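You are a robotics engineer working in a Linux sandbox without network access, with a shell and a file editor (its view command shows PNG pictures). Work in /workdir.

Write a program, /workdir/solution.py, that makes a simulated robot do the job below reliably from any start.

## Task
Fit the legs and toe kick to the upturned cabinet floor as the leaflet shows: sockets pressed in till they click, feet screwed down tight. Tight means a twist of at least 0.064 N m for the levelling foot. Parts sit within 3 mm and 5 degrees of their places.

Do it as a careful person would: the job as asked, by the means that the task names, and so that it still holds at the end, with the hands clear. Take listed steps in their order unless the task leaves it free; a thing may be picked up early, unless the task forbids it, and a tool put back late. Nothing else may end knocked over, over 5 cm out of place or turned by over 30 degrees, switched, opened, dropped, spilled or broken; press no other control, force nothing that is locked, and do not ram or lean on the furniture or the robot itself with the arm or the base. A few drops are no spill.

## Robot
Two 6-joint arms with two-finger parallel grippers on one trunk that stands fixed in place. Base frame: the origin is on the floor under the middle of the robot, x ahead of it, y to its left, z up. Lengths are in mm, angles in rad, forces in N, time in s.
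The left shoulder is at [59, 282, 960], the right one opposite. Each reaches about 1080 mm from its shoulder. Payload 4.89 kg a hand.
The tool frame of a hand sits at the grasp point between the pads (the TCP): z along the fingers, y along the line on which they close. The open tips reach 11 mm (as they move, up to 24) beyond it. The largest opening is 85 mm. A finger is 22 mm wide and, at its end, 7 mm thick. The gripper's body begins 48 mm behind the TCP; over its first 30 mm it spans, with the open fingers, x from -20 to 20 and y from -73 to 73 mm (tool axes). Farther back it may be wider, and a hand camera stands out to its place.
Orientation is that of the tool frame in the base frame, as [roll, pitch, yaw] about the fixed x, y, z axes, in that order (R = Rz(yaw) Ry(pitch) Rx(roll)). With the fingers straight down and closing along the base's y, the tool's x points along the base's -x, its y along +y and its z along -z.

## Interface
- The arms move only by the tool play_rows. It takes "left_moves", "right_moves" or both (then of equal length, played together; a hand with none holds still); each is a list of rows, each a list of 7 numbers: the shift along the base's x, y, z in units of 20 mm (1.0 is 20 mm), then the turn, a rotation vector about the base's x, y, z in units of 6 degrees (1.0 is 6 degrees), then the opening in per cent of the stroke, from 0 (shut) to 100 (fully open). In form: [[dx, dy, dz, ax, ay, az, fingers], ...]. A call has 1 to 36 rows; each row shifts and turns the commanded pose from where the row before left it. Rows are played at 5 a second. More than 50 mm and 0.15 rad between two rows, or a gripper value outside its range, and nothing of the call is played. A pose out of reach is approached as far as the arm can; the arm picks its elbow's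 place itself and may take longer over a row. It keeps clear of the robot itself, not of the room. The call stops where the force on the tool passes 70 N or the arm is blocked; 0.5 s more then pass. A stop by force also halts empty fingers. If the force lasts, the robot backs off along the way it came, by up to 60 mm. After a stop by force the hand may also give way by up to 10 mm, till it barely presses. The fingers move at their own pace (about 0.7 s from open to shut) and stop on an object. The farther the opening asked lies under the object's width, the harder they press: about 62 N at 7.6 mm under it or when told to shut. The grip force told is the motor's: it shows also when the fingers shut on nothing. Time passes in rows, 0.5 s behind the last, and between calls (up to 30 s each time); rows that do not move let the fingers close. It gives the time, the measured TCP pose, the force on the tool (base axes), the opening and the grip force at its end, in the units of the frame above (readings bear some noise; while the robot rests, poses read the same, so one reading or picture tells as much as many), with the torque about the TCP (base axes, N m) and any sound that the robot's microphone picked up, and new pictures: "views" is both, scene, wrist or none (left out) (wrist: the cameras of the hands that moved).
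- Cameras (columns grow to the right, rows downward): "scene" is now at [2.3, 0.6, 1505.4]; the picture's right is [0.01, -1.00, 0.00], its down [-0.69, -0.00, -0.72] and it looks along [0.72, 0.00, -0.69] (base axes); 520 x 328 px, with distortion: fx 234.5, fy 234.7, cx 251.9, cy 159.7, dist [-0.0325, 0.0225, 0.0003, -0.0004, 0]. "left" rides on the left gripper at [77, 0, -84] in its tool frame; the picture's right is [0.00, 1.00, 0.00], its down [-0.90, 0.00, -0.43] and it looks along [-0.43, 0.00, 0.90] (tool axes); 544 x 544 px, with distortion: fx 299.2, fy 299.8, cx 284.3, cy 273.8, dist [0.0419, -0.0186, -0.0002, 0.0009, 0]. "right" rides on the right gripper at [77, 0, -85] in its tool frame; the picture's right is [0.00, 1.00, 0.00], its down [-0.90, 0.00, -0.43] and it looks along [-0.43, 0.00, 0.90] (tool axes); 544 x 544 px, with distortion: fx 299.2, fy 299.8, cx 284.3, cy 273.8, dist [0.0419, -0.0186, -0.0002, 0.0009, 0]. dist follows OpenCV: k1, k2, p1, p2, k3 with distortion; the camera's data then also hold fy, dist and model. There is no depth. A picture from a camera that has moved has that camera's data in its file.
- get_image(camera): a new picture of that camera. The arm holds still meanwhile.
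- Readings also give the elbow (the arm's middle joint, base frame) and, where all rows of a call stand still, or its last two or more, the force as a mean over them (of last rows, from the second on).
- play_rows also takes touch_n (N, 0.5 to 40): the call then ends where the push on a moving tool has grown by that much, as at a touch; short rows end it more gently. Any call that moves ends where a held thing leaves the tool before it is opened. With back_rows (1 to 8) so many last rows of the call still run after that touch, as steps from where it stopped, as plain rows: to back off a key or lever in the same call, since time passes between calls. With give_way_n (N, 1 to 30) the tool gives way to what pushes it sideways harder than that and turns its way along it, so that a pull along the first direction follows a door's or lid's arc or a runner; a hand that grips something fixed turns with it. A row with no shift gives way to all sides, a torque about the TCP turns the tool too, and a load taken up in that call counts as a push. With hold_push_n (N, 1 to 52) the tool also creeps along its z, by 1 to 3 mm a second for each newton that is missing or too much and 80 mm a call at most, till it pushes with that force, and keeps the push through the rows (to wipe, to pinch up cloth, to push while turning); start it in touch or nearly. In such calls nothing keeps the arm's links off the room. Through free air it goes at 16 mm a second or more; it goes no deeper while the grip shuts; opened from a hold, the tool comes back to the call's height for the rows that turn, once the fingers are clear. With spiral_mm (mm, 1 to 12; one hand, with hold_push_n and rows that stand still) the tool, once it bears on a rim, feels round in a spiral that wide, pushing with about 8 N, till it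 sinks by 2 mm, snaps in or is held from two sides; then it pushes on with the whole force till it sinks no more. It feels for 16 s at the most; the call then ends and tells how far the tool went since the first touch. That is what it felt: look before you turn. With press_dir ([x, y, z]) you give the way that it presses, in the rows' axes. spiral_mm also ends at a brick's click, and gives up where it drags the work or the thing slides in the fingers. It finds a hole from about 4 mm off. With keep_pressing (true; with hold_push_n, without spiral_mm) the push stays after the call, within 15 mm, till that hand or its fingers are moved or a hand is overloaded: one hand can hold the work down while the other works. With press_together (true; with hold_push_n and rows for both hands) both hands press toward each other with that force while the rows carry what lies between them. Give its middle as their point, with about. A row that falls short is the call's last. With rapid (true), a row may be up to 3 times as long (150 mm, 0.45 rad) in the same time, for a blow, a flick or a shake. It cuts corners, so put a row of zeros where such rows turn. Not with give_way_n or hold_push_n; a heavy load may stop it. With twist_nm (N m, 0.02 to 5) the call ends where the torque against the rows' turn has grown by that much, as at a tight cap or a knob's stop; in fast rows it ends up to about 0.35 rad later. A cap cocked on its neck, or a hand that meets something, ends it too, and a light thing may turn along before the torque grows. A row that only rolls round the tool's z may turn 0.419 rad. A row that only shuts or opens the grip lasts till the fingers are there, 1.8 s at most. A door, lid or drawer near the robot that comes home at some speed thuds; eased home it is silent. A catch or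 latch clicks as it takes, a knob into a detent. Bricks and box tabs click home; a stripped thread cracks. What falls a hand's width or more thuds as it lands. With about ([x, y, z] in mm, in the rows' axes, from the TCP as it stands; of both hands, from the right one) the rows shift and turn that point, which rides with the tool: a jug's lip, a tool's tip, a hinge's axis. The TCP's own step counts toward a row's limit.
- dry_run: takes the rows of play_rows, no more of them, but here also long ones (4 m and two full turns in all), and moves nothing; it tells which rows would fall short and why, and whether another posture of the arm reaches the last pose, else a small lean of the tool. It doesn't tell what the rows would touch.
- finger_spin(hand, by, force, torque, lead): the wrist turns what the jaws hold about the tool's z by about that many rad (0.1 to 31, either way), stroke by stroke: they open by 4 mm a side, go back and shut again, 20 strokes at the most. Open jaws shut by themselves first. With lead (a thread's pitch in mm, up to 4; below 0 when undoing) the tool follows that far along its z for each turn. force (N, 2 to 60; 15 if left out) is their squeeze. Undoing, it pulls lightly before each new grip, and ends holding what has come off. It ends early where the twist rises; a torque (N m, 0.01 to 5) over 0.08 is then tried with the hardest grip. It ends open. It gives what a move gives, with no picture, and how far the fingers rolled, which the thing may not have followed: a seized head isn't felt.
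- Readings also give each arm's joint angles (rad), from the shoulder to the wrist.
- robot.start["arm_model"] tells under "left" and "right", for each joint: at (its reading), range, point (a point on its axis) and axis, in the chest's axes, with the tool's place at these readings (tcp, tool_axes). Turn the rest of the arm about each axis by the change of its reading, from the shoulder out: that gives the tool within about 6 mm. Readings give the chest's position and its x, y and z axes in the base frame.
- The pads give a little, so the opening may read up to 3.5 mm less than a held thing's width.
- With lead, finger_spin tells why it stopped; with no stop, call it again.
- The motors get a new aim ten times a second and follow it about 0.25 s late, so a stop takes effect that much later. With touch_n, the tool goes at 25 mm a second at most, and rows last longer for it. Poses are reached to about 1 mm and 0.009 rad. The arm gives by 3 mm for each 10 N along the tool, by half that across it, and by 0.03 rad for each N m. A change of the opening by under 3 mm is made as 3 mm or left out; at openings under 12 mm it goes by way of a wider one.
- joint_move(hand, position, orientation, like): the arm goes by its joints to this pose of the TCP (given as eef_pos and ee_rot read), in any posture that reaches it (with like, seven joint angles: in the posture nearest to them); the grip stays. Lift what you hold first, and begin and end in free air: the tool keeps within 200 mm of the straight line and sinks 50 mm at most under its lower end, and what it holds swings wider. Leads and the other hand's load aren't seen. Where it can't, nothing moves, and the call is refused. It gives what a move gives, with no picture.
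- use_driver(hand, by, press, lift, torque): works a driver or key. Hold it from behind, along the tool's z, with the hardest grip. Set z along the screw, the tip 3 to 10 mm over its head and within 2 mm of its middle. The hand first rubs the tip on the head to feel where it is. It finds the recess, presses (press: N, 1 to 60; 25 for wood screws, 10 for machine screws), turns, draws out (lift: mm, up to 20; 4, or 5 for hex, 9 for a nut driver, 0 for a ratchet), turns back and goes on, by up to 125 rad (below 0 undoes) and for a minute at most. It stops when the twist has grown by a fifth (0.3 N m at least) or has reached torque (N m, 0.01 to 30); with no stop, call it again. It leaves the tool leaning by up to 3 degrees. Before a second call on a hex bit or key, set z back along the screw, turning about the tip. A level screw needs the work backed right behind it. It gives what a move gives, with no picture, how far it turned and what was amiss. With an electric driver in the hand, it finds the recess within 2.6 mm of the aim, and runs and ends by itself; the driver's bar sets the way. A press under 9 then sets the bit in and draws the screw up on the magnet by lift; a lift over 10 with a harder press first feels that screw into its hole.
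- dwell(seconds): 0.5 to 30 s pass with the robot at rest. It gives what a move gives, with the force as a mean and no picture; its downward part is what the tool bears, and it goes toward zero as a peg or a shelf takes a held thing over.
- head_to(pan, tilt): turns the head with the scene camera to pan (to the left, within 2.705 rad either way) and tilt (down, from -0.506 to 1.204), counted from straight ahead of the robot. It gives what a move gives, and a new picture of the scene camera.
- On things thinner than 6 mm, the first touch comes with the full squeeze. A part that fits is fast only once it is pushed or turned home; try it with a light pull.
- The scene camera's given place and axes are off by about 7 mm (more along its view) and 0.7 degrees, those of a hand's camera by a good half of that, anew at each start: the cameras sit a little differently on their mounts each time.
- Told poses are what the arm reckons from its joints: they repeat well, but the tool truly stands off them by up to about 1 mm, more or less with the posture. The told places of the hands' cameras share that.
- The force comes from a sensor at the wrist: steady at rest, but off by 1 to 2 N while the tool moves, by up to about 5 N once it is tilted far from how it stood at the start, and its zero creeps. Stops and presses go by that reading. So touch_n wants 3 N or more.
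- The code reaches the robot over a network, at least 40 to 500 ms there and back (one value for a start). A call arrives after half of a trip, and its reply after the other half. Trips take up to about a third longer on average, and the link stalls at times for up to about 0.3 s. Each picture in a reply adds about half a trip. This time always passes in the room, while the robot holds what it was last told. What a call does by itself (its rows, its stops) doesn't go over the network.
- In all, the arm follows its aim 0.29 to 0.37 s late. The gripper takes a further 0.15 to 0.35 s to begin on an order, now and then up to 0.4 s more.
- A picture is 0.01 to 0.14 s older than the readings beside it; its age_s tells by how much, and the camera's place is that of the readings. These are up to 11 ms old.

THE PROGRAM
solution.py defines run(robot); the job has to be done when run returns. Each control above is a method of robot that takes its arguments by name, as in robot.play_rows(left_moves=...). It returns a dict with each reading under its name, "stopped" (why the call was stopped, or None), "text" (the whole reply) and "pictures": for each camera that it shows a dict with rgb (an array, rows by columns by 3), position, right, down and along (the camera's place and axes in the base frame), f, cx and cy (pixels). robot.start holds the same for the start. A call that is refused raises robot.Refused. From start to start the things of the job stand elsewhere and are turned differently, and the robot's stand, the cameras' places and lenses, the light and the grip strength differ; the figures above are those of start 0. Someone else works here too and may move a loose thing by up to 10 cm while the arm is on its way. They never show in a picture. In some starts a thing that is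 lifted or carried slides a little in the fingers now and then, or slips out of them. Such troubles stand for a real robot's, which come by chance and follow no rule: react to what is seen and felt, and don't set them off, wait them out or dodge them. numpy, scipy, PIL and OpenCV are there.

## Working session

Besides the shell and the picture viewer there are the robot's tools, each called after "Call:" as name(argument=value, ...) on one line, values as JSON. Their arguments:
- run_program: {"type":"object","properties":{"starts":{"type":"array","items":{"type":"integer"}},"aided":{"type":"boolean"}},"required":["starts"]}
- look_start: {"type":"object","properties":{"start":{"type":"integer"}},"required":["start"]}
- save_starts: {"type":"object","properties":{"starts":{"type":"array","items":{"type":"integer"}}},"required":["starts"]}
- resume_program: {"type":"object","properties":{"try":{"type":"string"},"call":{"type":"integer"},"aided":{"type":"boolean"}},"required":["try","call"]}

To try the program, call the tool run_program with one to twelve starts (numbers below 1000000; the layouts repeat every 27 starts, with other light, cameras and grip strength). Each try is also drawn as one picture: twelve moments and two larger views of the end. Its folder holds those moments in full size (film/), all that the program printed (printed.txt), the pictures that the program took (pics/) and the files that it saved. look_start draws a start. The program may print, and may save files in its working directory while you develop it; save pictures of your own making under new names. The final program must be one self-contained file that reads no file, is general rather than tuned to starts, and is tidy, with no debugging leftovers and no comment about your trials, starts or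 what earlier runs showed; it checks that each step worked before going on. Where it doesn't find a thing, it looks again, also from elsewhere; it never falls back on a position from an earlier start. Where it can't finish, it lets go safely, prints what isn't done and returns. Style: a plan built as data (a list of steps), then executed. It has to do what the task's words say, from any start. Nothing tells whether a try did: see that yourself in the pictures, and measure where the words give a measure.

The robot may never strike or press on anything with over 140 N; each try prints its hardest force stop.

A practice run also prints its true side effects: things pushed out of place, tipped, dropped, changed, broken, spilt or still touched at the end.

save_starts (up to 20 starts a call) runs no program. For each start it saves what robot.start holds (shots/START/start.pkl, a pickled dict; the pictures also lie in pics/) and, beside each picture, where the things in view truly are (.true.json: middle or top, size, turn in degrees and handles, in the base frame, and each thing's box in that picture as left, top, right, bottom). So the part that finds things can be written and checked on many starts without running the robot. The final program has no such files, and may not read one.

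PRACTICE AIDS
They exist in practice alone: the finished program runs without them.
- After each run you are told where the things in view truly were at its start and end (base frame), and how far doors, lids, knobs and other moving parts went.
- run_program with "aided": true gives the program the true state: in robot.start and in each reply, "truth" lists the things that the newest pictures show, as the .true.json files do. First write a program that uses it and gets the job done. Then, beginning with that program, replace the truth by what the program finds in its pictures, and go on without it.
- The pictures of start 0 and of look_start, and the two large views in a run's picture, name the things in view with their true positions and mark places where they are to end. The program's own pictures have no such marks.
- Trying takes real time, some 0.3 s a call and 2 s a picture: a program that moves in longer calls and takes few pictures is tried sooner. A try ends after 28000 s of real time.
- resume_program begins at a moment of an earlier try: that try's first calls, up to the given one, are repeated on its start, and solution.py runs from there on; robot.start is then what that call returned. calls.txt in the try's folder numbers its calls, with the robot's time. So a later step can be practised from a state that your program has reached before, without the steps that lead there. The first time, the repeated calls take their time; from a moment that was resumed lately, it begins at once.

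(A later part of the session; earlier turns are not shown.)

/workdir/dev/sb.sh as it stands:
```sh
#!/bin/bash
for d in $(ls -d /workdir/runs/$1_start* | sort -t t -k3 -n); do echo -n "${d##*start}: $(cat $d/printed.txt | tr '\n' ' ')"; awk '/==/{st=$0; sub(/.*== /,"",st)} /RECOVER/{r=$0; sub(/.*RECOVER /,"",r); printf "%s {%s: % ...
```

Call:
run_program(starts=[0,1,2,3,4,5,6,7,8,9,10,11], aided=true)

```text
start 0: the program ran to its end; ended at 479 s after 156 calls; force stops 0; side effects: none; picture: runs/022_start0/film.png
truly, at the start (base frame, mm): toe kick board middle [825.0, 381.0, 801.0], turned 180.0 degrees; cabinet leg middle [851.0, -424.0, 793.0], turned 47.0 degrees; cabinet leg middle [880.0, -340.0, 793.0], turned -90.0 degrees; cabinet leg middle [787.0, -392.0, 793.0], turned -100.0 degrees; cabinet leg middle [993.0, -330.0, 793.0], turned 96.0 degrees; toe kick clip middle [905.0, 221.0, 766.0], turned -52.0 degrees; toe kick clip middle [923.0, 300.0, 766.0], turned -90.0 degrees; leg socket middle [710.0, 205.0, 770.0], turned -90.0 degrees; levelling foot middle [658.0, -243.0, 768.0], turned 33.0 degrees; leg socket middle [710.0, 300.0, 770.0], turned -90.0 degrees; levelling foot middle [668.0, -401.0, 768.0], turned -179.0 degrees; leg socket middle [800.0, 205.0, 770.0], turned -90.0 degrees; levelling foot middle [807.0, -273.0, 768.0], turned -12.0 degrees; leg socket middle [789.0, 317.0, 770.0], turned -157.0 degrees; levelling foot middle [988.0, -419.0, 768.0], turned 2.0 degrees; cabinet floor panel middle [825.0, -20.0, 759.0], turned -90.0 degrees
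truly, at the end (base frame, mm): toe kick board middle [825.0, 381.0, 801.0], turned 180.0 degrees; cabinet leg middle [918.0, -126.0, 821.0], turned 29.0 degrees; cabinet leg middle [804.0, 84.0, 821.0], turned -90.0 degrees; cabinet leg middle [918.0, 84.0, 821.0], turned -30.0 degrees; cabinet leg middle [970.0, -328.0, 778.0], turned -177.0 degrees; toe kick clip middle [905.0, 221.0, 766.0], turned -52.0 degrees; toe kick clip middle [923.0, 300.0, 766.0], turned -90.0 degrees; leg socket middle [918.0, -125.0, 778.0], turned -90.0 degrees; levelling foot middle [658.0, -243.0, 768.0], turned 33.0 degrees; leg socket middle [804.0, 84.0, 778.0], turned -90.0 degrees; levelling foot middle [668.0, -401.0, 768.0], turned -179.0 degrees; leg socket middle [919.0, 84.0, 778.0], turned -90.0 degrees; levelling foot middle [807.0, -273.0, 768.0], turned -12.0 degrees; leg socket middle [803.0, -125.0, 778.0], turned 90.0 degrees; levelling foot middle [988.0, -419.0, 768.0], turned 2.0 degrees; cabinet face frame middle [432.0, 892.0, 834.0], turned -177.0 degrees
aborted

start 1: the program ran to its end; ended at 994 s after 331 calls; force stops 0; side effects: none; picture: runs/022_start1/film.png
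truly, at the start (base frame, mm): toe kick board middle [775.0, 431.0, 801.0], turned 180.0 degrees; cabinet leg middle [938.0, -218.0, 793.0], turned -173.0 degrees; cabinet leg middle [830.0, -290.0, 793.0], turned -90.0 degrees; cabinet leg middle [906.0, -386.0, 793.0], turned -95.0 degrees; cabinet leg middle [835.0, -348.0, 793.0], turned 64.0 degrees; toe kick clip middle [856.0, 249.0, 766.0], turned 66.0 degrees; toe kick clip middle [938.0, 324.0, 766.0], turned -107.0 degrees; leg socket middle [612.0, 253.0, 770.0], turned -12.0 degrees; levelling foot middle [652.0, -291.0, 768.0], turned 44.0 degrees; leg socket middle [660.0, 350.0, 770.0], turned -90.0 degrees; levelling foot middle [737.0, -383.0, 768.0], turned -40.0 degrees; leg socket middle [776.0, 246.0, 770.0], turned 0.0 degrees; levelling foot middle [738.0, -176.0, 768.0], turned -3.0 degrees; leg socket middle [768.0, 481.0, 760.0], turned -177.0 degrees; levelling foot middle [946.0, -287.0, 768.0], turned -126.0 degrees; cabinet floor panel middle [775.0, 30.0, 759.0], turned -90.0 degrees
truly, at the end (base frame, mm): toe kick board middle [775.0, 431.0, 801.0], turned 180.0 degrees; cabinet leg middle [871.0, 134.0, 821.0], turned -150.0 degrees; cabinet leg middle [756.0, 135.0, 821.0], turned -30.0 degrees; cabinet leg middle [869.0, -75.0, 821.0], turned -92.0 degrees; cabinet leg middle [754.0, -75.0, 821.0], turned 90.0 degrees; toe kick clip middle [749.0, 135.0, 815.0], turned -90.0 degrees; toe kick clip middle [748.0, -75.0, 815.0], turned -90.0 degrees; leg socket middle [869.0, -75.0, 778.0], turned -90.0 degrees; levelling foot middle [756.0, 135.0, 875.0], turned 44.0 degrees; leg socket middle [754.0, -75.0, 778.0], turned -90.0 degrees; levelling foot middle [869.0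, -75.0, 875.0], turned -38.0 degrees; leg socket middle [871.0, 134.0, 778.0], turned -90.0 degrees; levelling foot middle [871.0, 134.0, 875.0], turned -6.0 degrees; leg socket middle [756.0, 135.0, 778.0], turned 90.0 degrees; levelling foot middle [754.0, -75.0, 875.0], turned -123.0 degrees; cabinet face frame middle [383.0, 942.0, 834.0], turned -177.0 degrees

start 2: the program ran to its end; ended at 981 s after 343 calls; force stops 0; side effects: none; picture: runs/022_start2/film.png
truly, at the start (base frame, mm): toe kick board middle [775.0, 381.0, 801.0], turned 180.0 degrees; cabinet leg middle [845.0, -207.0, 792.0], turned 5.0 degrees; cabinet leg middle [830.0, -340.0, 793.0], turned -90.0 degrees; cabinet leg middle [997.0, -297.0, 756.0], turned -100.0 degrees; cabinet leg middle [905.0, -381.0, 793.0], turned 52.0 degrees; toe kick clip middle [846.0, 215.0, 766.0], turned -111.0 degrees; toe kick clip middle [877.0, 282.0, 766.0], turned 80.0 degrees; leg socket middle [660.0, 205.0, 770.0], turned -90.0 degrees; levelling foot middle [640.0, -214.0, 768.0], turned -166.0 degrees; leg socket middle [616.0, 296.0, 770.0], turned 3.0 degrees; levelling foot middle [605.0, -385.0, 768.0], turned 111.0 degrees; leg socket middle [974.0, 292.0, 760.0], turned 120.0 degrees; levelling foot middle [777.0, -221.0, 768.0], turned -59.0 degrees; leg socket middle [728.0, 316.0, 770.0], turned -4.0 degrees; levelling foot middle [766.0, -369.0, 768.0], turned 5.0 degrees; cabinet floor panel middle [775.0, -20.0, 759.0], turned -90.0 degrees
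truly, at the end (base frame, mm): toe kick board middle [775.0, 381.0, 801.0], turned 180.0 degrees; cabinet leg middle [871.0, 84.0, 821.0], turned -151.0 degrees; cabinet leg middle [871.0, -125.0, 821.0], turned -91.0 degrees; cabinet leg middle [755.0, -125.0, 821.0], turned -151.0 degrees; cabinet leg middle [756.0, 84.0, 821.0], turned 90.0 degrees; toe kick clip middle [748.0, -126.0, 815.0], turned -90.0 degrees; toe kick clip middle [749.0, 85.0, 815.0], turned -99.0 degrees; leg socket middle [870.0, -125.0, 778.0], turned -90.0 degrees; levelling foot middle [871.0, 84.0, 875.0], turned -169.0 degrees; leg socket middle [871.0, 84.0, 778.0], turned -90.0 degrees; levelling foot middle [871.0, -125.0, 875.0], turned 109.0 degrees; leg socket middle [756.0, 85.0, 778.0], turned 90.0 degrees; levelling foot middle [756.0, 84.0, 875.0], turned -47.0 degrees; leg socket middle [755.0, -125.0, 778.0], turned -90.0 degrees; levelling foot middle [755.0, -125.0, 875.0], turned 3.0 degrees; cabinet face frame middle [382.0, 892.0, 834.0], turned -177.0 degrees

start 3: the program ran to its end; ended at 827 s after 245 calls; force stops 0; side effects: none; picture: runs/022_start3/film.png
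truly, at the start (base frame, mm): toe kick board middle [825.0, 381.0, 801.0], turned 180.0 degrees; cabinet leg middle [908.0, -433.0, 793.0], turned -62.0 degrees; cabinet leg middle [915.0, -378.0, 793.0], turned 59.0 degrees; cabinet leg middle [921.0, -214.0, 792.0], turned 42.0 degrees; cabinet leg middle [782.0, -399.0, 793.0], turned 31.0 degrees; toe kick clip middle [890.0, 199.0, 766.0], turned 32.0 degrees; toe kick clip middle [1005.0, 228.0, 765.0], turned 100.0 degrees; leg socket middle [674.0, 189.0, 770.0], turned -127.0 degrees; levelling foot middle [659.0, -240.0, 768.0], turned -172.0 degrees; leg socket middle [710.0, 300.0, 770.0], turned -90.0 degrees; levelling foot middle [730.0, -315.0, 768.0], turned 88.0 degrees; leg socket middle [800.0, 205.0, 770.0], turned -90.0 degrees; levelling foot middle [790.0, -250.0, 768.0], turned -90.0 degrees; leg socket middle [800.0, 300.0, 770.0], turned -90.0 degrees; levelling foot middle [708.0, -411.0, 768.0], turned -14.0 degrees
truly, at the end (base frame, mm): toe kick board middle [825.0, 381.0, 801.0], turned 180.0 degrees; cabinet leg middle [805.0, 84.0, 821.0], turned -90.0 degrees; cabinet leg middle [805.0, -126.0, 821.0], turned 91.0 degrees; cabinet leg middle [920.0, -125.0, 821.0], turned 30.0 degrees; cabinet leg middle [920.0, 84.0, 821.0], turned 89.0 degrees; toe kick clip middle [798.0, -126.0, 815.0], turned -90.0 degrees; toe kick clip middle [740.0, -23.0, 785.0], turned 40.0 degrees; leg socket middle [920.0, -125.0, 778.0], turned 90.0 degrees; levelling foot middle [659.0, -240.0, 768.0], turned -172.0 degrees; leg socket middle [805.0, 84.0, 778.0], turned -90.0 degrees; levelling foot middle [730.0, -315.0, 768.0], turned 88.0 degrees; leg socket middle [920.0, 84.0, 778.0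], turned -90.0 degrees; levelling foot middle [790.0, -250.0, 768.0], turned -90.0 degrees; leg socket middle [805.0, -126.0, 778.0], turned -90.0 degrees; levelling foot middle [708.0, -411.0, 768.0], turned -14.0 degrees; cabinet face frame middle [432.0, 892.0, 834.0], turned -177.0 degrees
Gave up: the fingers met something on their way to a clip.
Not done: slide on the front left clip.

start 4: the program ran to its end; ended at 1007 s after 344 calls; force stops 0; side effects: none; picture: runs/022_start4/film.png
truly, at the start (base frame, mm): toe kick board middle [775.0, 331.0, 801.0], turned 180.0 degrees; cabinet leg middle [992.0, -468.0, 756.0], turned -89.0 degrees; cabinet leg middle [830.0, -390.0, 793.0], turned -90.0 degrees; cabinet leg middle [733.0, -489.0, 793.0], turned 160.0 degrees; cabinet leg middle [799.0, -466.0, 793.0], turned 172.0 degrees; toe kick clip middle [945.0, 256.0, 766.0], turned -81.0 degrees; toe kick clip middle [861.0, 393.0, 762.0], turned -19.0 degrees; leg socket middle [660.0, 155.0, 770.0], turned -90.0 degrees; levelling foot middle [634.0, -312.0, 768.0], turned -66.0 degrees; leg socket middle [660.0, 250.0, 770.0], turned -90.0 degrees; levelling foot middle [615.0, -473.0, 768.0], turned 95.0 degrees; leg socket middle [826.0, 139.0, 769.0], turned -26.0 degrees; levelling foot middle [780.0, -313.0, 768.0], turned 175.0 degrees; leg socket middle [750.0, 250.0, 770.0], turned -90.0 degrees; levelling foot middle [775.0, -392.0, 768.0], turned -177.0 degrees; cabinet floor panel middle [775.0, -70.0, 759.0], turned -90.0 degrees
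truly, at the end (base frame, mm): toe kick board middle [775.0, 331.0, 801.0], turned 180.0 degrees; cabinet leg middle [754.0, -175.0, 821.0], turned -150.0 degrees; cabinet leg middle [755.0, 35.0, 821.0], turned -90.0 degrees; cabinet leg middle [871.0, 35.0, 821.0], turned -149.0 degrees; cabinet leg middle [870.0, -175.0, 821.0], turned 150.0 degrees; toe kick clip middle [747.0, -176.0, 815.0], turned -90.0 degrees; toe kick clip middle [749.0, 35.0, 815.0], turned -89.0 degrees; leg socket middle [870.0, -175.0, 778.0], turned -90.0 degrees; levelling foot middle [870.0, -175.0, 875.0], turned -58.0 degrees; leg socket middle [755.0, -175.0, 778.0], turned -90.0 degrees; levelling foot middle [871.0, 35.0, 875.0], turned 134.0 degrees; leg socket middle [870.0, 35.0, 778.0], turned -90.0 degrees; levelling foot middle [754.0, -175.0, 875.0], turned 174.0 degrees; leg socket middle [755.0, 35.0, 778.0], turned -90.0 degrees; levelling foot middle [755.0, 35.0, 875.0], turned -177.0 degrees; cabinet face frame middle [382.0, 842.0, 834.0], turned -177.0 degrees

start 5: the program ran to its end; ended at 1228 s after 391 calls; force stops 1, the hardest at 70 N; side effects: legs foot0 on the floor; picture: runs/022_start5/film.png
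truly, at the start (base frame, mm): toe kick board middle [825.0, 331.0, 801.0], turned 180.0 degrees; cabinet leg middle [1090.0, -432.0, 756.0], turned -94.0 degrees; cabinet leg middle [886.0, -429.0, 793.0], turned -36.0 degrees; cabinet leg middle [944.0, -263.0, 792.0], turned -10.0 degrees; cabinet leg middle [740.0, -390.0, 793.0], turned 179.0 degrees; toe kick clip middle [957.0, 148.0, 766.0], turned -136.0 degrees; toe kick clip middle [943.0, 278.0, 766.0], turned -95.0 degrees; leg socket middle [710.0, 155.0, 770.0], turned -90.0 degrees; levelling foot middle [670.0, -303.0, 768.0], turned 93.0 degrees; leg socket middle [727.0, 246.0, 770.0], turned -171.0 degrees; levelling foot middle [684.0, -459.0, 768.0], turned -143.0 degrees; leg socket middle [800.0, 155.0, 770.0], turned -90.0 degrees; levelling foot middle [820.0, -463.0, 768.0], turned 92.0 degrees; leg socket middle [815.0, 240.0, 770.0], turned 44.0 degrees; levelling foot middle [818.0, -302.0, 768.0], turned -152.0 degrees
truly, at the end (base frame, mm): toe kick board middle [825.0, 331.0, 801.0], turned 180.0 degrees; cabinet leg middle [806.0, -176.0, 822.0], turned -30.0 degrees; cabinet leg middle [920.0, -176.0, 821.0], turned -30.0 degrees; cabinet leg middle [805.0, 35.0, 821.0], turned -30.0 degrees; cabinet leg middle [920.0, 34.0, 821.0], turned -150.0 degrees; toe kick clip middle [799.0, -176.0, 815.0], turned -90.0 degrees; toe kick clip middle [798.0, 34.0, 815.0], turned -90.0 degrees; leg socket middle [920.0, -175.0, 778.0], turned -90.0 degrees; leg socket middle [805.0, -175.0, 778.0], turned 90.0 degrees; levelling foot middle [920.0, -176.0, 875.0], turned -140.0 degrees; leg socket middle [920.0, 34.0, 778.0], turned -90.0 degrees; levelling foot middle [920.0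, 34.0, 875.0], turned 128.0 degrees; leg socket middle [805.0, 34.0, 778.0], turned 90.0 degrees; levelling foot middle [805.0, 35.0, 875.0], turned -153.0 degrees; cabinet face frame middle [432.0, 842.0, 834.0], turned -177.0 degrees; cabinet hinge middle [732.0, 742.0, 835.0], turned 179.0 degrees
aborted

start 6: the program ran to its end; ended at 896 s after 313 calls; force stops 0; side effects: none; picture: runs/022_start6/film.png
truly, at the start (base frame, mm): toe kick board middle [825.0, 331.0, 801.0], turned 180.0 degrees; cabinet leg middle [688.0, -448.0, 793.0], turned 141.0 degrees; cabinet leg middle [880.0, -390.0, 793.0], turned -90.0 degrees; cabinet leg middle [900.0, -439.0, 793.0], turned -9.0 degrees; cabinet leg middle [951.0, -253.0, 792.0], turned -105.0 degrees; toe kick clip middle [973.0, 131.0, 766.0], turned -179.0 degrees; toe kick clip middle [965.0, 216.0, 766.0], turned 95.0 degrees; leg socket middle [710.0, 155.0, 770.0], turned -90.0 degrees; levelling foot middle [678.0, -361.0, 768.0], turned -19.0 degrees; leg socket middle [710.0, 250.0, 770.0], turned -90.0 degrees; levelling foot middle [814.0, -466.0, 768.0], turned 28.0 degrees; leg socket middle [866.0, 155.0, 769.0], turned -21.0 degrees; levelling foot middle [790.0, -300.0, 768.0], turned -90.0 degrees; leg socket middle [800.0, 250.0, 770.0], turned -90.0 degrees; levelling foot middle [1015.0, -397.0, 764.0], turned 113.0 degrees; cabinet floor panel middle [825.0, -70.0, 759.0], turned -90.0 degrees
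truly, at the end (base frame, mm): toe kick board middle [825.0, 331.0, 801.0], turned 180.0 degrees; cabinet leg middle [806.0, -175.0, 821.0], turned -150.0 degrees; cabinet leg middle [920.0, -176.0, 821.0], turned -30.0 degrees; cabinet leg middle [807.0, 34.0, 821.0], turned 30.0 degrees; cabinet leg middle [922.0, 34.0, 821.0], turned -90.0 degrees; toe kick clip middle [799.0, -176.0, 815.0], turned -91.0 degrees; toe kick clip middle [800.0, 34.0, 815.0], turned -91.0 degrees; leg socket middle [920.0, -176.0, 778.0], turned -90.0 degrees; levelling foot middle [920.0, -176.0, 875.0], turned -11.0 degrees; leg socket middle [805.0, -175.0, 778.0], turned -90.0 degrees; levelling foot middle [807.0, 34.0, 875.0], turned 20.0 degrees; leg socket middle [922.0, 34.0, 778.0], turned -90.0 degrees; levelling foot middle [922.0, 34.0, 875.0], turned -54.0 degrees; leg socket middle [807.0, 34.0, 778.0], turned -90.0 degrees; levelling foot middle [806.0, -175.0, 875.0], turned 108.0 degrees; cabinet face frame middle [432.0, 842.0, 834.0], turned -177.0 degrees

start 7: the program ran to its end; ended at 847 s after 270 calls; force stops 0; side effects: none; picture: runs/022_start7/film.png
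truly, at the start (base frame, mm): toe kick board middle [775.0, 331.0, 801.0], turned 180.0 degrees; cabinet leg middle [641.0, -318.0, 793.0], turned -177.0 degrees; cabinet leg middle [792.0, -361.0, 793.0], turned -15.0 degrees; cabinet leg middle [942.0, -325.0, 793.0], turned 111.0 degrees; cabinet leg middle [900.0, -454.0, 793.0], turned -23.0 degrees; toe kick clip middle [876.0, 137.0, 766.0], turned 101.0 degrees; toe kick clip middle [946.0, 265.0, 766.0], turned -46.0 degrees; leg socket middle [675.0, 168.0, 770.0], turned 33.0 degrees; levelling foot middle [819.0, -449.0, 768.0], turned -176.0 degrees; leg socket middle [660.0, 250.0, 770.0], turned -90.0 degrees; levelling foot middle [716.0, -402.0, 768.0], turned 64.0 degrees; leg socket middle [770.0, 162.0, 770.0], turned -135.0 degrees; levelling foot middle [756.0, -268.0, 768.0], turned 32.0 degrees; leg socket middle [750.0, 250.0, 770.0], turned -90.0 degrees; levelling foot middle [728.0, -485.0, 768.0], turned 27.0 degrees; cabinet floor panel middle [775.0, -70.0, 759.0], turned -90.0 degrees
truly, at the end (base frame, mm): toe kick board middle [775.0, 331.0, 801.0], turned 180.0 degrees; cabinet leg middle [870.0, 35.0, 821.0], turned -150.0 degrees; cabinet leg middle [871.0, -175.0, 821.0], turned -31.0 degrees; cabinet leg middle [756.0, -175.0, 821.0], turned 90.0 degrees; cabinet leg middle [755.0, 34.0, 821.0], turned -31.0 degrees; toe kick clip middle [749.0, -175.0, 815.0], turned -89.0 degrees; toe kick clip middle [748.0, 34.0, 815.0], turned -90.0 degrees; leg socket middle [871.0, -175.0, 778.0], turned 90.0 degrees; levelling foot middle [756.0, -175.0, 875.0], turned -176.0 degrees; leg socket middle [756.0, -175.0, 778.0], turned -90.0 degrees; levelling foot middle [870.0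, 35.0, 875.0], turned 127.0 degrees; leg socket middle [870.0, 35.0, 778.0], turned -90.0 degrees; levelling foot middle [755.0, 34.0, 875.0], turned 33.0 degrees; leg socket middle [755.0, 34.0, 778.0], turned -90.0 degrees; levelling foot middle [871.0, -175.0, 875.0], turned 39.0 degrees; cabinet face frame middle [382.0, 842.0, 834.0], turned -177.0 degrees

start 8: the program ran to its end; ended at 1234 s after 419 calls; force stops 0; side effects: legs foot1 on the floor; picture: runs/022_start8/film.png
truly, at the start (base frame, mm): toe kick board middle [775.0, 331.0, 801.0], turned 180.0 degrees; cabinet leg middle [834.0, -264.0, 792.0], turned 159.0 degrees; cabinet leg middle [830.0, -390.0, 793.0], turned -90.0 degrees; cabinet leg middle [921.0, -465.0, 793.0], turned 124.0 degrees; cabinet leg middle [818.0, -483.0, 793.0], turned 71.0 degrees; toe kick clip middle [859.0, 144.0, 766.0], turned -60.0 degrees; toe kick clip middle [957.0, 227.0, 765.0], turned 43.0 degrees; leg socket middle [660.0, 155.0, 770.0], turned -90.0 degrees; levelling foot middle [644.0, -375.0, 768.0], turned -117.0 degrees; leg socket middle [660.0, 250.0, 770.0], turned -90.0 degrees; levelling foot middle [631.0, -475.0, 768.0], turned 59.0 degrees; leg socket middle [750.0, 155.0, 770.0], turned -90.0 degrees; levelling foot middle [968.0, -349.0, 763.0], turned -139.0 degrees; leg socket middle [750.0, 250.0, 770.0], turned -90.0 degrees; levelling foot middle [727.0, -434.0, 768.0], turned 153.0 degrees
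truly, at the end (base frame, mm): toe kick board middle [775.0, 331.0, 801.0], turned 180.0 degrees; cabinet leg middle [754.0, 34.0, 821.0], turned 150.0 degrees; cabinet leg middle [869.0, -175.0, 821.0], turned -91.0 degrees; cabinet leg middle [754.0, -176.0, 821.0], turned 90.0 degrees; cabinet leg middle [869.0, 34.0, 821.0], turned 89.0 degrees; toe kick clip middle [747.0, -176.0, 815.0], turned -90.0 degrees; toe kick clip middle [747.0, 34.0, 815.0], turned -90.0 degrees; leg socket middle [869.0, -175.0, 778.0], turned -90.0 degrees; levelling foot middle [869.0, 34.0, 875.0], turned -89.0 degrees; leg socket middle [754.0, -175.0, 778.0], turned -90.0 degrees; leg socket middle [868.0, 34.0, 778.0], turned -90.0 degrees; levelling foot middle [754.0, 34.0, 875.0], turned -134.0 degrees; leg socket middle [754.0, 34.0, 778.0], turned -90.0 degrees; levelling foot middle [869.0, -175.0, 875.0], turned 147.0 degrees; cabinet face frame middle [382.0, 842.0, 834.0], turned -177.0 degrees; cabinet hinge middle [682.0, 742.0, 835.0], turned 179.0 degrees
aborted

start 9: the program ran to its end; ended at 799 s after 265 calls; force stops 0; side effects: legs leg2 on the floor; picture: runs/022_start9/film.png
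truly, at the start (base frame, mm): toe kick board middle [775.0, 331.0, 801.0], turned 180.0 degrees; cabinet leg middle [759.0, -453.0, 793.0], turned -167.0 degrees; cabinet leg middle [830.0, -390.0, 793.0], turned -90.0 degrees; cabinet leg middle [692.0, -480.0, 793.0], turned 38.0 degrees; cabinet leg middle [659.0, -394.0, 793.0], turned 41.0 degrees; toe kick clip middle [850.0, 163.0, 766.0], turned -93.0 degrees; toe kick clip middle [927.0, 270.0, 766.0], turned -176.0 degrees; leg socket middle [648.0, 169.0, 770.0], turned 178.0 degrees; levelling foot middle [864.0, -467.0, 768.0], turned 95.0 degrees; leg socket middle [660.0, 250.0, 770.0], turned -90.0 degrees; levelling foot middle [686.0, -269.0, 768.0], turned 116.0 degrees; leg socket middle [729.0, 138.0, 770.0], turned -10.0 degrees; levelling foot middle [966.0, -464.0, 764.0], turned 169.0 degrees; leg socket middle [775.0, 252.0, 770.0], turned -1.0 degrees; levelling foot middle [724.0, -370.0, 768.0], turned 10.0 degrees; cabinet floor panel middle [775.0, -70.0, 759.0], turned -90.0 degrees
truly, at the end (base frame, mm): toe kick board middle [775.0, 331.0, 801.0], turned 180.0 degrees; cabinet leg middle [870.0, 34.0, 821.0], turned -150.0 degrees; cabinet leg middle [870.0, -175.0, 821.0], turned -92.0 degrees; cabinet leg middle [755.0, 35.0, 821.0], turned 151.0 degrees; toe kick clip middle [850.0, 163.0, 766.0], turned -93.0 degrees; toe kick clip middle [927.0, 270.0, 766.0], turned -176.0 degrees; leg socket middle [870.0, 35.0, 778.0], turned 90.0 degrees; levelling foot middle [864.0, -467.0, 768.0], turned 95.0 degrees; leg socket middle [755.0, 34.0, 778.0], turned -90.0 degrees; levelling foot middle [686.0, -269.0, 768.0], turned 116.0 degrees; leg socket middle [870.0,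 -175.0, 778.0], turned -90.0 degrees; levelling foot middle [966.0, -464.0, 764.0], turned 169.0 degrees; leg socket middle [755.0, -176.0, 778.0], turned -90.0 degrees; levelling foot middle [725.0, -369.0, 768.0], turned 11.0 degrees; cabinet face frame middle [382.0, 842.0, 834.0], turned -177.0 degrees; cabinet hinge middle [682.0, 742.0, 835.0], turned 179.0 degrees
aborted

start 10: the program ran to its end; ended at 866 s after 291 calls; force stops 0; side effects: none; picture: runs/022_start10/film.png
truly, at the start (base frame, mm): toe kick board middle [775.0, 431.0, 801.0], turned 180.0 degrees; cabinet leg middle [770.0, -308.0, 793.0], turned -99.0 degrees; cabinet leg middle [830.0, -290.0, 793.0], turned -90.0 degrees; cabinet leg middle [1019.0, -263.0, 756.0], turned 87.0 degrees; cabinet leg middle [804.0, -378.0, 793.0], turned 25.0 degrees; toe kick clip middle [839.0, 246.0, 766.0], turned -88.0 degrees; toe kick clip middle [872.0, 332.0, 766.0], turned -33.0 degrees; leg socket middle [660.0, 255.0, 770.0], turned -90.0 degrees; levelling foot middle [696.0, -223.0, 768.0], turned -1.0 degrees; leg socket middle [660.0, 350.0, 770.0], turned -90.0 degrees; levelling foot middle [613.0, -227.0, 768.0], turned -22.0 degrees; leg socket middle [750.0, 255.0, 770.0], turned -90.0 degrees; levelling foot middle [709.0, -382.0, 768.0], turned -71.0 degrees; leg socket middle [750.0, 350.0, 770.0], turned -90.0 degrees; levelling foot middle [884.0, -381.0, 768.0], turned -147.0 degrees
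truly, at the end (base frame, mm): toe kick board middle [775.0, 431.0, 801.0], turned 180.0 degrees; cabinet leg middle [870.0, 134.0, 821.0], turned -91.0 degrees; cabinet leg middle [755.0, 134.0, 821.0], turned -90.0 degrees; cabinet leg middle [755.0, -75.0, 821.0], turned 150.0 degrees; cabinet leg middle [870.0, -75.0, 821.0], turned 29.0 degrees; toe kick clip middle [748.0, -76.0, 815.0], turned -90.0 degrees; toe kick clip middle [749.0, 134.0, 815.0], turned -89.0 degrees; leg socket middle [870.0, -75.0, 778.0], turned -90.0 degrees; levelling foot middle [870.0, 134.0, 875.0], turned 3.0 degrees; leg socket middle [755.0, -75.0, 778.0], turned -90.0 degrees; levelling foot middle [755.0, 134.0, 875.0], turned -29.0 degrees; leg socket middle [871.0, 134.0, 778.0], turned -90.0 degrees; levelling foot middle [870.0, -75.0, 875.0], turned -73.0 degrees; leg socket middle [756.0, 134.0, 778.0], turned -90.0 degrees; levelling foot middle [755.0, -75.0, 875.0], turned -143.0 degrees; cabinet face frame middle [383.0, 942.0, 834.0], turned -177.0 degrees

start 11: the program ran to its end; ended at 992 s after 316 calls; force stops 0; side effects: none; picture: runs/022_start11/film.png
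truly, at the start (base frame, mm): toe kick board middle [775.0, 331.0, 801.0], turned 180.0 degrees; cabinet leg middle [912.0, -263.0, 792.0], turned -60.0 degrees; cabinet leg middle [793.0, -392.0, 793.0], turned -44.0 degrees; cabinet leg middle [939.0, -321.0, 793.0], turned -41.0 degrees; cabinet leg middle [607.0, -302.0, 793.0], turned 177.0 degrees; toe kick clip middle [901.0, 133.0, 766.0], turned 137.0 degrees; toe kick clip middle [873.0, 250.0, 766.0], turned -90.0 degrees; leg socket middle [697.0, 125.0, 769.0], turned 66.0 degrees; levelling foot middle [714.0, -369.0, 768.0], turned 87.0 degrees; leg socket middle [617.0, 222.0, 769.0], turned 81.0 degrees; levelling foot middle [637.0, -441.0, 768.0], turned -91.0 degrees; leg socket middle [792.0, 136.0, 770.0], turned 162.0 degrees; levelling foot middle [885.0, -483.0, 768.0], turned -56.0 degrees; leg socket middle [750.0, 250.0, 770.0], turned -90.0 degrees; levelling foot middle [742.0, -265.0, 768.0], turned -158.0 degrees; cabinet floor panel middle [775.0, -70.0, 759.0], turned -90.0 degrees
truly, at the end (base frame, mm): toe kick board middle [775.0, 331.0, 801.0], turned 180.0 degrees; cabinet leg middle [756.0, 35.0, 822.0], turned -31.0 degrees; cabinet leg middle [871.0, -175.0, 821.0], turned -30.0 degrees; cabinet leg middle [756.0, -174.0, 821.0], turned -30.0 degrees; cabinet leg middle [871.0, 35.0, 821.0], turned -150.0 degrees; toe kick clip middle [750.0, 35.0, 815.0], turned -90.0 degrees; toe kick clip middle [749.0, -175.0, 815.0], turned -90.0 degrees; leg socket middle [871.0, -175.0, 778.0], turned 90.0 degrees; levelling foot middle [871.0, 35.0, 875.0], turned 114.0 degrees; leg socket middle [756.0, -175.0, 778.0], turned 90.0 degrees; levelling foot middle [871.0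, -174.0, 875.0], turned -93.0 degrees; leg socket middle [871.0, 35.0, 778.0], turned 90.0 degrees; levelling foot middle [757.0, 36.0, 875.0], turned -60.0 degrees; leg socket middle [756.0, 35.0, 778.0], turned -90.0 degrees; levelling foot middle [756.0, -174.0, 875.0], turned -152.0 degrees; cabinet face frame middle [382.0, 842.0, 834.0], turned -177.0 degrees
```

```bash
cd /workdir && dev/sb.sh 022 | head -80
```

```text
0: aborted [82 {press in the front left socket: a socket slipped out of the fingers}  [148 {put in the front right leg: a leg slipped out of the fingers}  [152 {put in the front right leg: no leg can be reached}  [156 {put in the front right leg: no leg can be reached}  
1: [32 {press in the rear right socket: a socket slipped out of the fingers}  [47 {press in the rear right socket: a socket slipped out of the fingers}  [86 insF(press in the rear left socket) [149 {put in the rear right leg: a leg slipped out of the fingers}  [173 {put in the front left leg: a leg slipped out of the fingers}  [225 {slide on the front left clip: a clip slipped out of the fingers}  [238 {slide on the front left clip: a clip slipped out of the fingers}  [262 {set on the rear left foot: a foot slipped out of the fingers}  [277 {set on the rear left foot: a foot slipped out of the fingers}  
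2: [50 {press in the rear left socket: a socket slipped out of the fingers}  [94 {press in the front left socket: a socket slipped out of the fingers}  [121 {put in the rear left leg: a leg slipped out of the fingers}  R [146 {put in the rear left leg: a leg slipped out of the fingers}  R [240 {slide on the front left clip: a clip slipped out of the fingers}  [253 {slide on the front left clip: a clip slipped out of the fingers}  [301 {set on the front left foot: a foot slipped out of the fingers}  [326 {set on the front right foot: a foot slipped out of the fingers}  
3: Gave up: the fingers met something on their way to a clip. Not done: slide on the front left clip. [32 {press in the rear right socket: a socket slipped out of the fingers}  R [174 {slide on the front left clip: the fingers met something on their way to a clip}  [184 {slide on the front left clip: the fingers met something on their way to a clip}  [194 {slide on the front left clip: the fingers met something on their way to a clip}  [204 {slide on the front left clip: the fingers met something on their way to a clip}  [214 {slide on the front left clip: the fingers met something on their way to a clip}  [224 {slide on the front left clip: the fingers met something on their way to a clip}  [234 {slide on the front left clip: the fingers met something on their way to a clip}  
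4: [49 {press in the rear left socket: a socket slipped out of the fingers}  [62 {press in the rear left socket: a socket slipped out of the fingers}  [136 {put in the rear right leg: a leg slipped out of the fingers}  R [174 {put in the front right leg: a leg slipped out of the fingers}  R [185 {put in the front right leg: a leg slipped out of the fingers}  R [212 insF(put in the front right leg) [229 {slide on the front right clip: a clip slipped out of the fingers}  [253 {slide on the front left clip: a clip slipped out of the fingers}  [279 {set on the rear left foot: a foot slipped out of the fingers}  [292 {set on the rear left foot: a foot slipped out of the fingers}  
5: aborted [27 FORCE(press in the rear right socket) [32 {press in the rear right socket: a socket slipped out of the fingers}  [97 {press in the front left socket: a socket slipped out of the fingers}  [140 {put in the rear right leg: a leg slipped out of the fingers}  R [202 {slide on the front right clip: a clip slipped out of the fingers}  [226 {slide on the front left clip: a clip slipped out of the fingers}  [250 {set on the rear left foot: a foot slipped out of the fingers}  [264 {set on the rear left foot: a foot slipped out of the fingers}  [347 {set on the front right foot: no foot is in sight}  [391 {set on the front right foot: no foot is in sight}  
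6: [58 {press in the front right socket: a socket is not where it was}  [73 {press in the front right socket: a socket slipped out of the fingers}  [119 {put in the rear left leg: a leg slipped out of the fingers}  [158 {put in the front left leg: a leg slipped out of the fingers}  [208 {slide on the front left clip: a clip slipped out of the fingers}  [221 {slide on the front left clip: a clip slipped out of the fingers}  [248 {set on the rear left foot: a foot slipped out of the fingers}  [261 {set on the rear left foot: a foot slipped out of the fingers}  
7: [32 {press in the rear right socket: a socket slipped out of the fingers}  [155 {slide on the front right clip: a clip slipped out of the fingers}  [168 {slide on the front right clip: a clip slipped out of the fingers}  [217 {set on the rear right foot: a foot slipped out of the fingers}  [241 {set on the front left foot: a foot slipped out of the fingers}  
8: aborted [30 {press in the rear right socket: a socket slipped out of the fingers}  [45 {press in the rear right socket: a socket slipped out of the fingers}  [60 {press in the rear right socket: a socket slipped out of the fingers}  [109 {press in the front right socket: the right hand was stopped on its way}  [113 {press in the front right socket: a socket slipped out of the fingers}  [189 {put in the front right leg: a leg slipped out of the fingers}  [202 {put in the front right leg: a leg slipped out of the fingers}  [229 {slide on the front right clip: a clip slipped out of the fingers}  [253 {slide on the front left clip: a clip slipped out of the fingers}  [279 {set on the rear left foot: a foot slipped out of the fingers}  [292 {set on the rear left foot: a foot slipped out of the fingers}  [375 {set on the front right foot: no foot is in sight}  [419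 {set on the front right foot: no foot is in sight}  
9: aborted [32 {press in the rear right socket: a socket slipped out of the fingers}  [47 {press in the rear right socket: a socket slipped out of the fingers}  [135 {put in the rear right leg: a leg slipped out of the fingers}  [148 {put in the rear right leg: a leg slipped out of the fingers}  [221 {put in the front right leg: no leg is in sight}  [265 {put in the front right leg: no leg is in sight}  
10: [31 {press in the rear right socket: the socket does not sit in the fingers as it should}  [93 {press in the front left socket: a socket slipped out of the fingers}  R [162 {put in the front right leg: a leg is not where it was}  [177 {put in the front right leg: a leg slipped out of the fingers}  [247 {set on the front left foot: the fingers did not close on the foot}  [260 {set on the front left foot: a foot slipped out of the fingers}  
11: [65 {press in the front right socket: a socket slipped out of the fingers}  [80 {press in the front right socket: a socket slipped out of the fingers}  [163 {put in the front right leg: a leg slipped out of the fingers}  [176 {put in the front right leg: a leg slipped out of the fingers}  [201 {slide on the front right clip: a clip slipped out of the fingers}  [214 {slide on the front right clip: a clip slipped out of the fingers}  [251 {set on the rear left foot: a foot slipped out of the fingers}  [264 {set on the rear left foot: a foot slipped out of the fingers}  
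```

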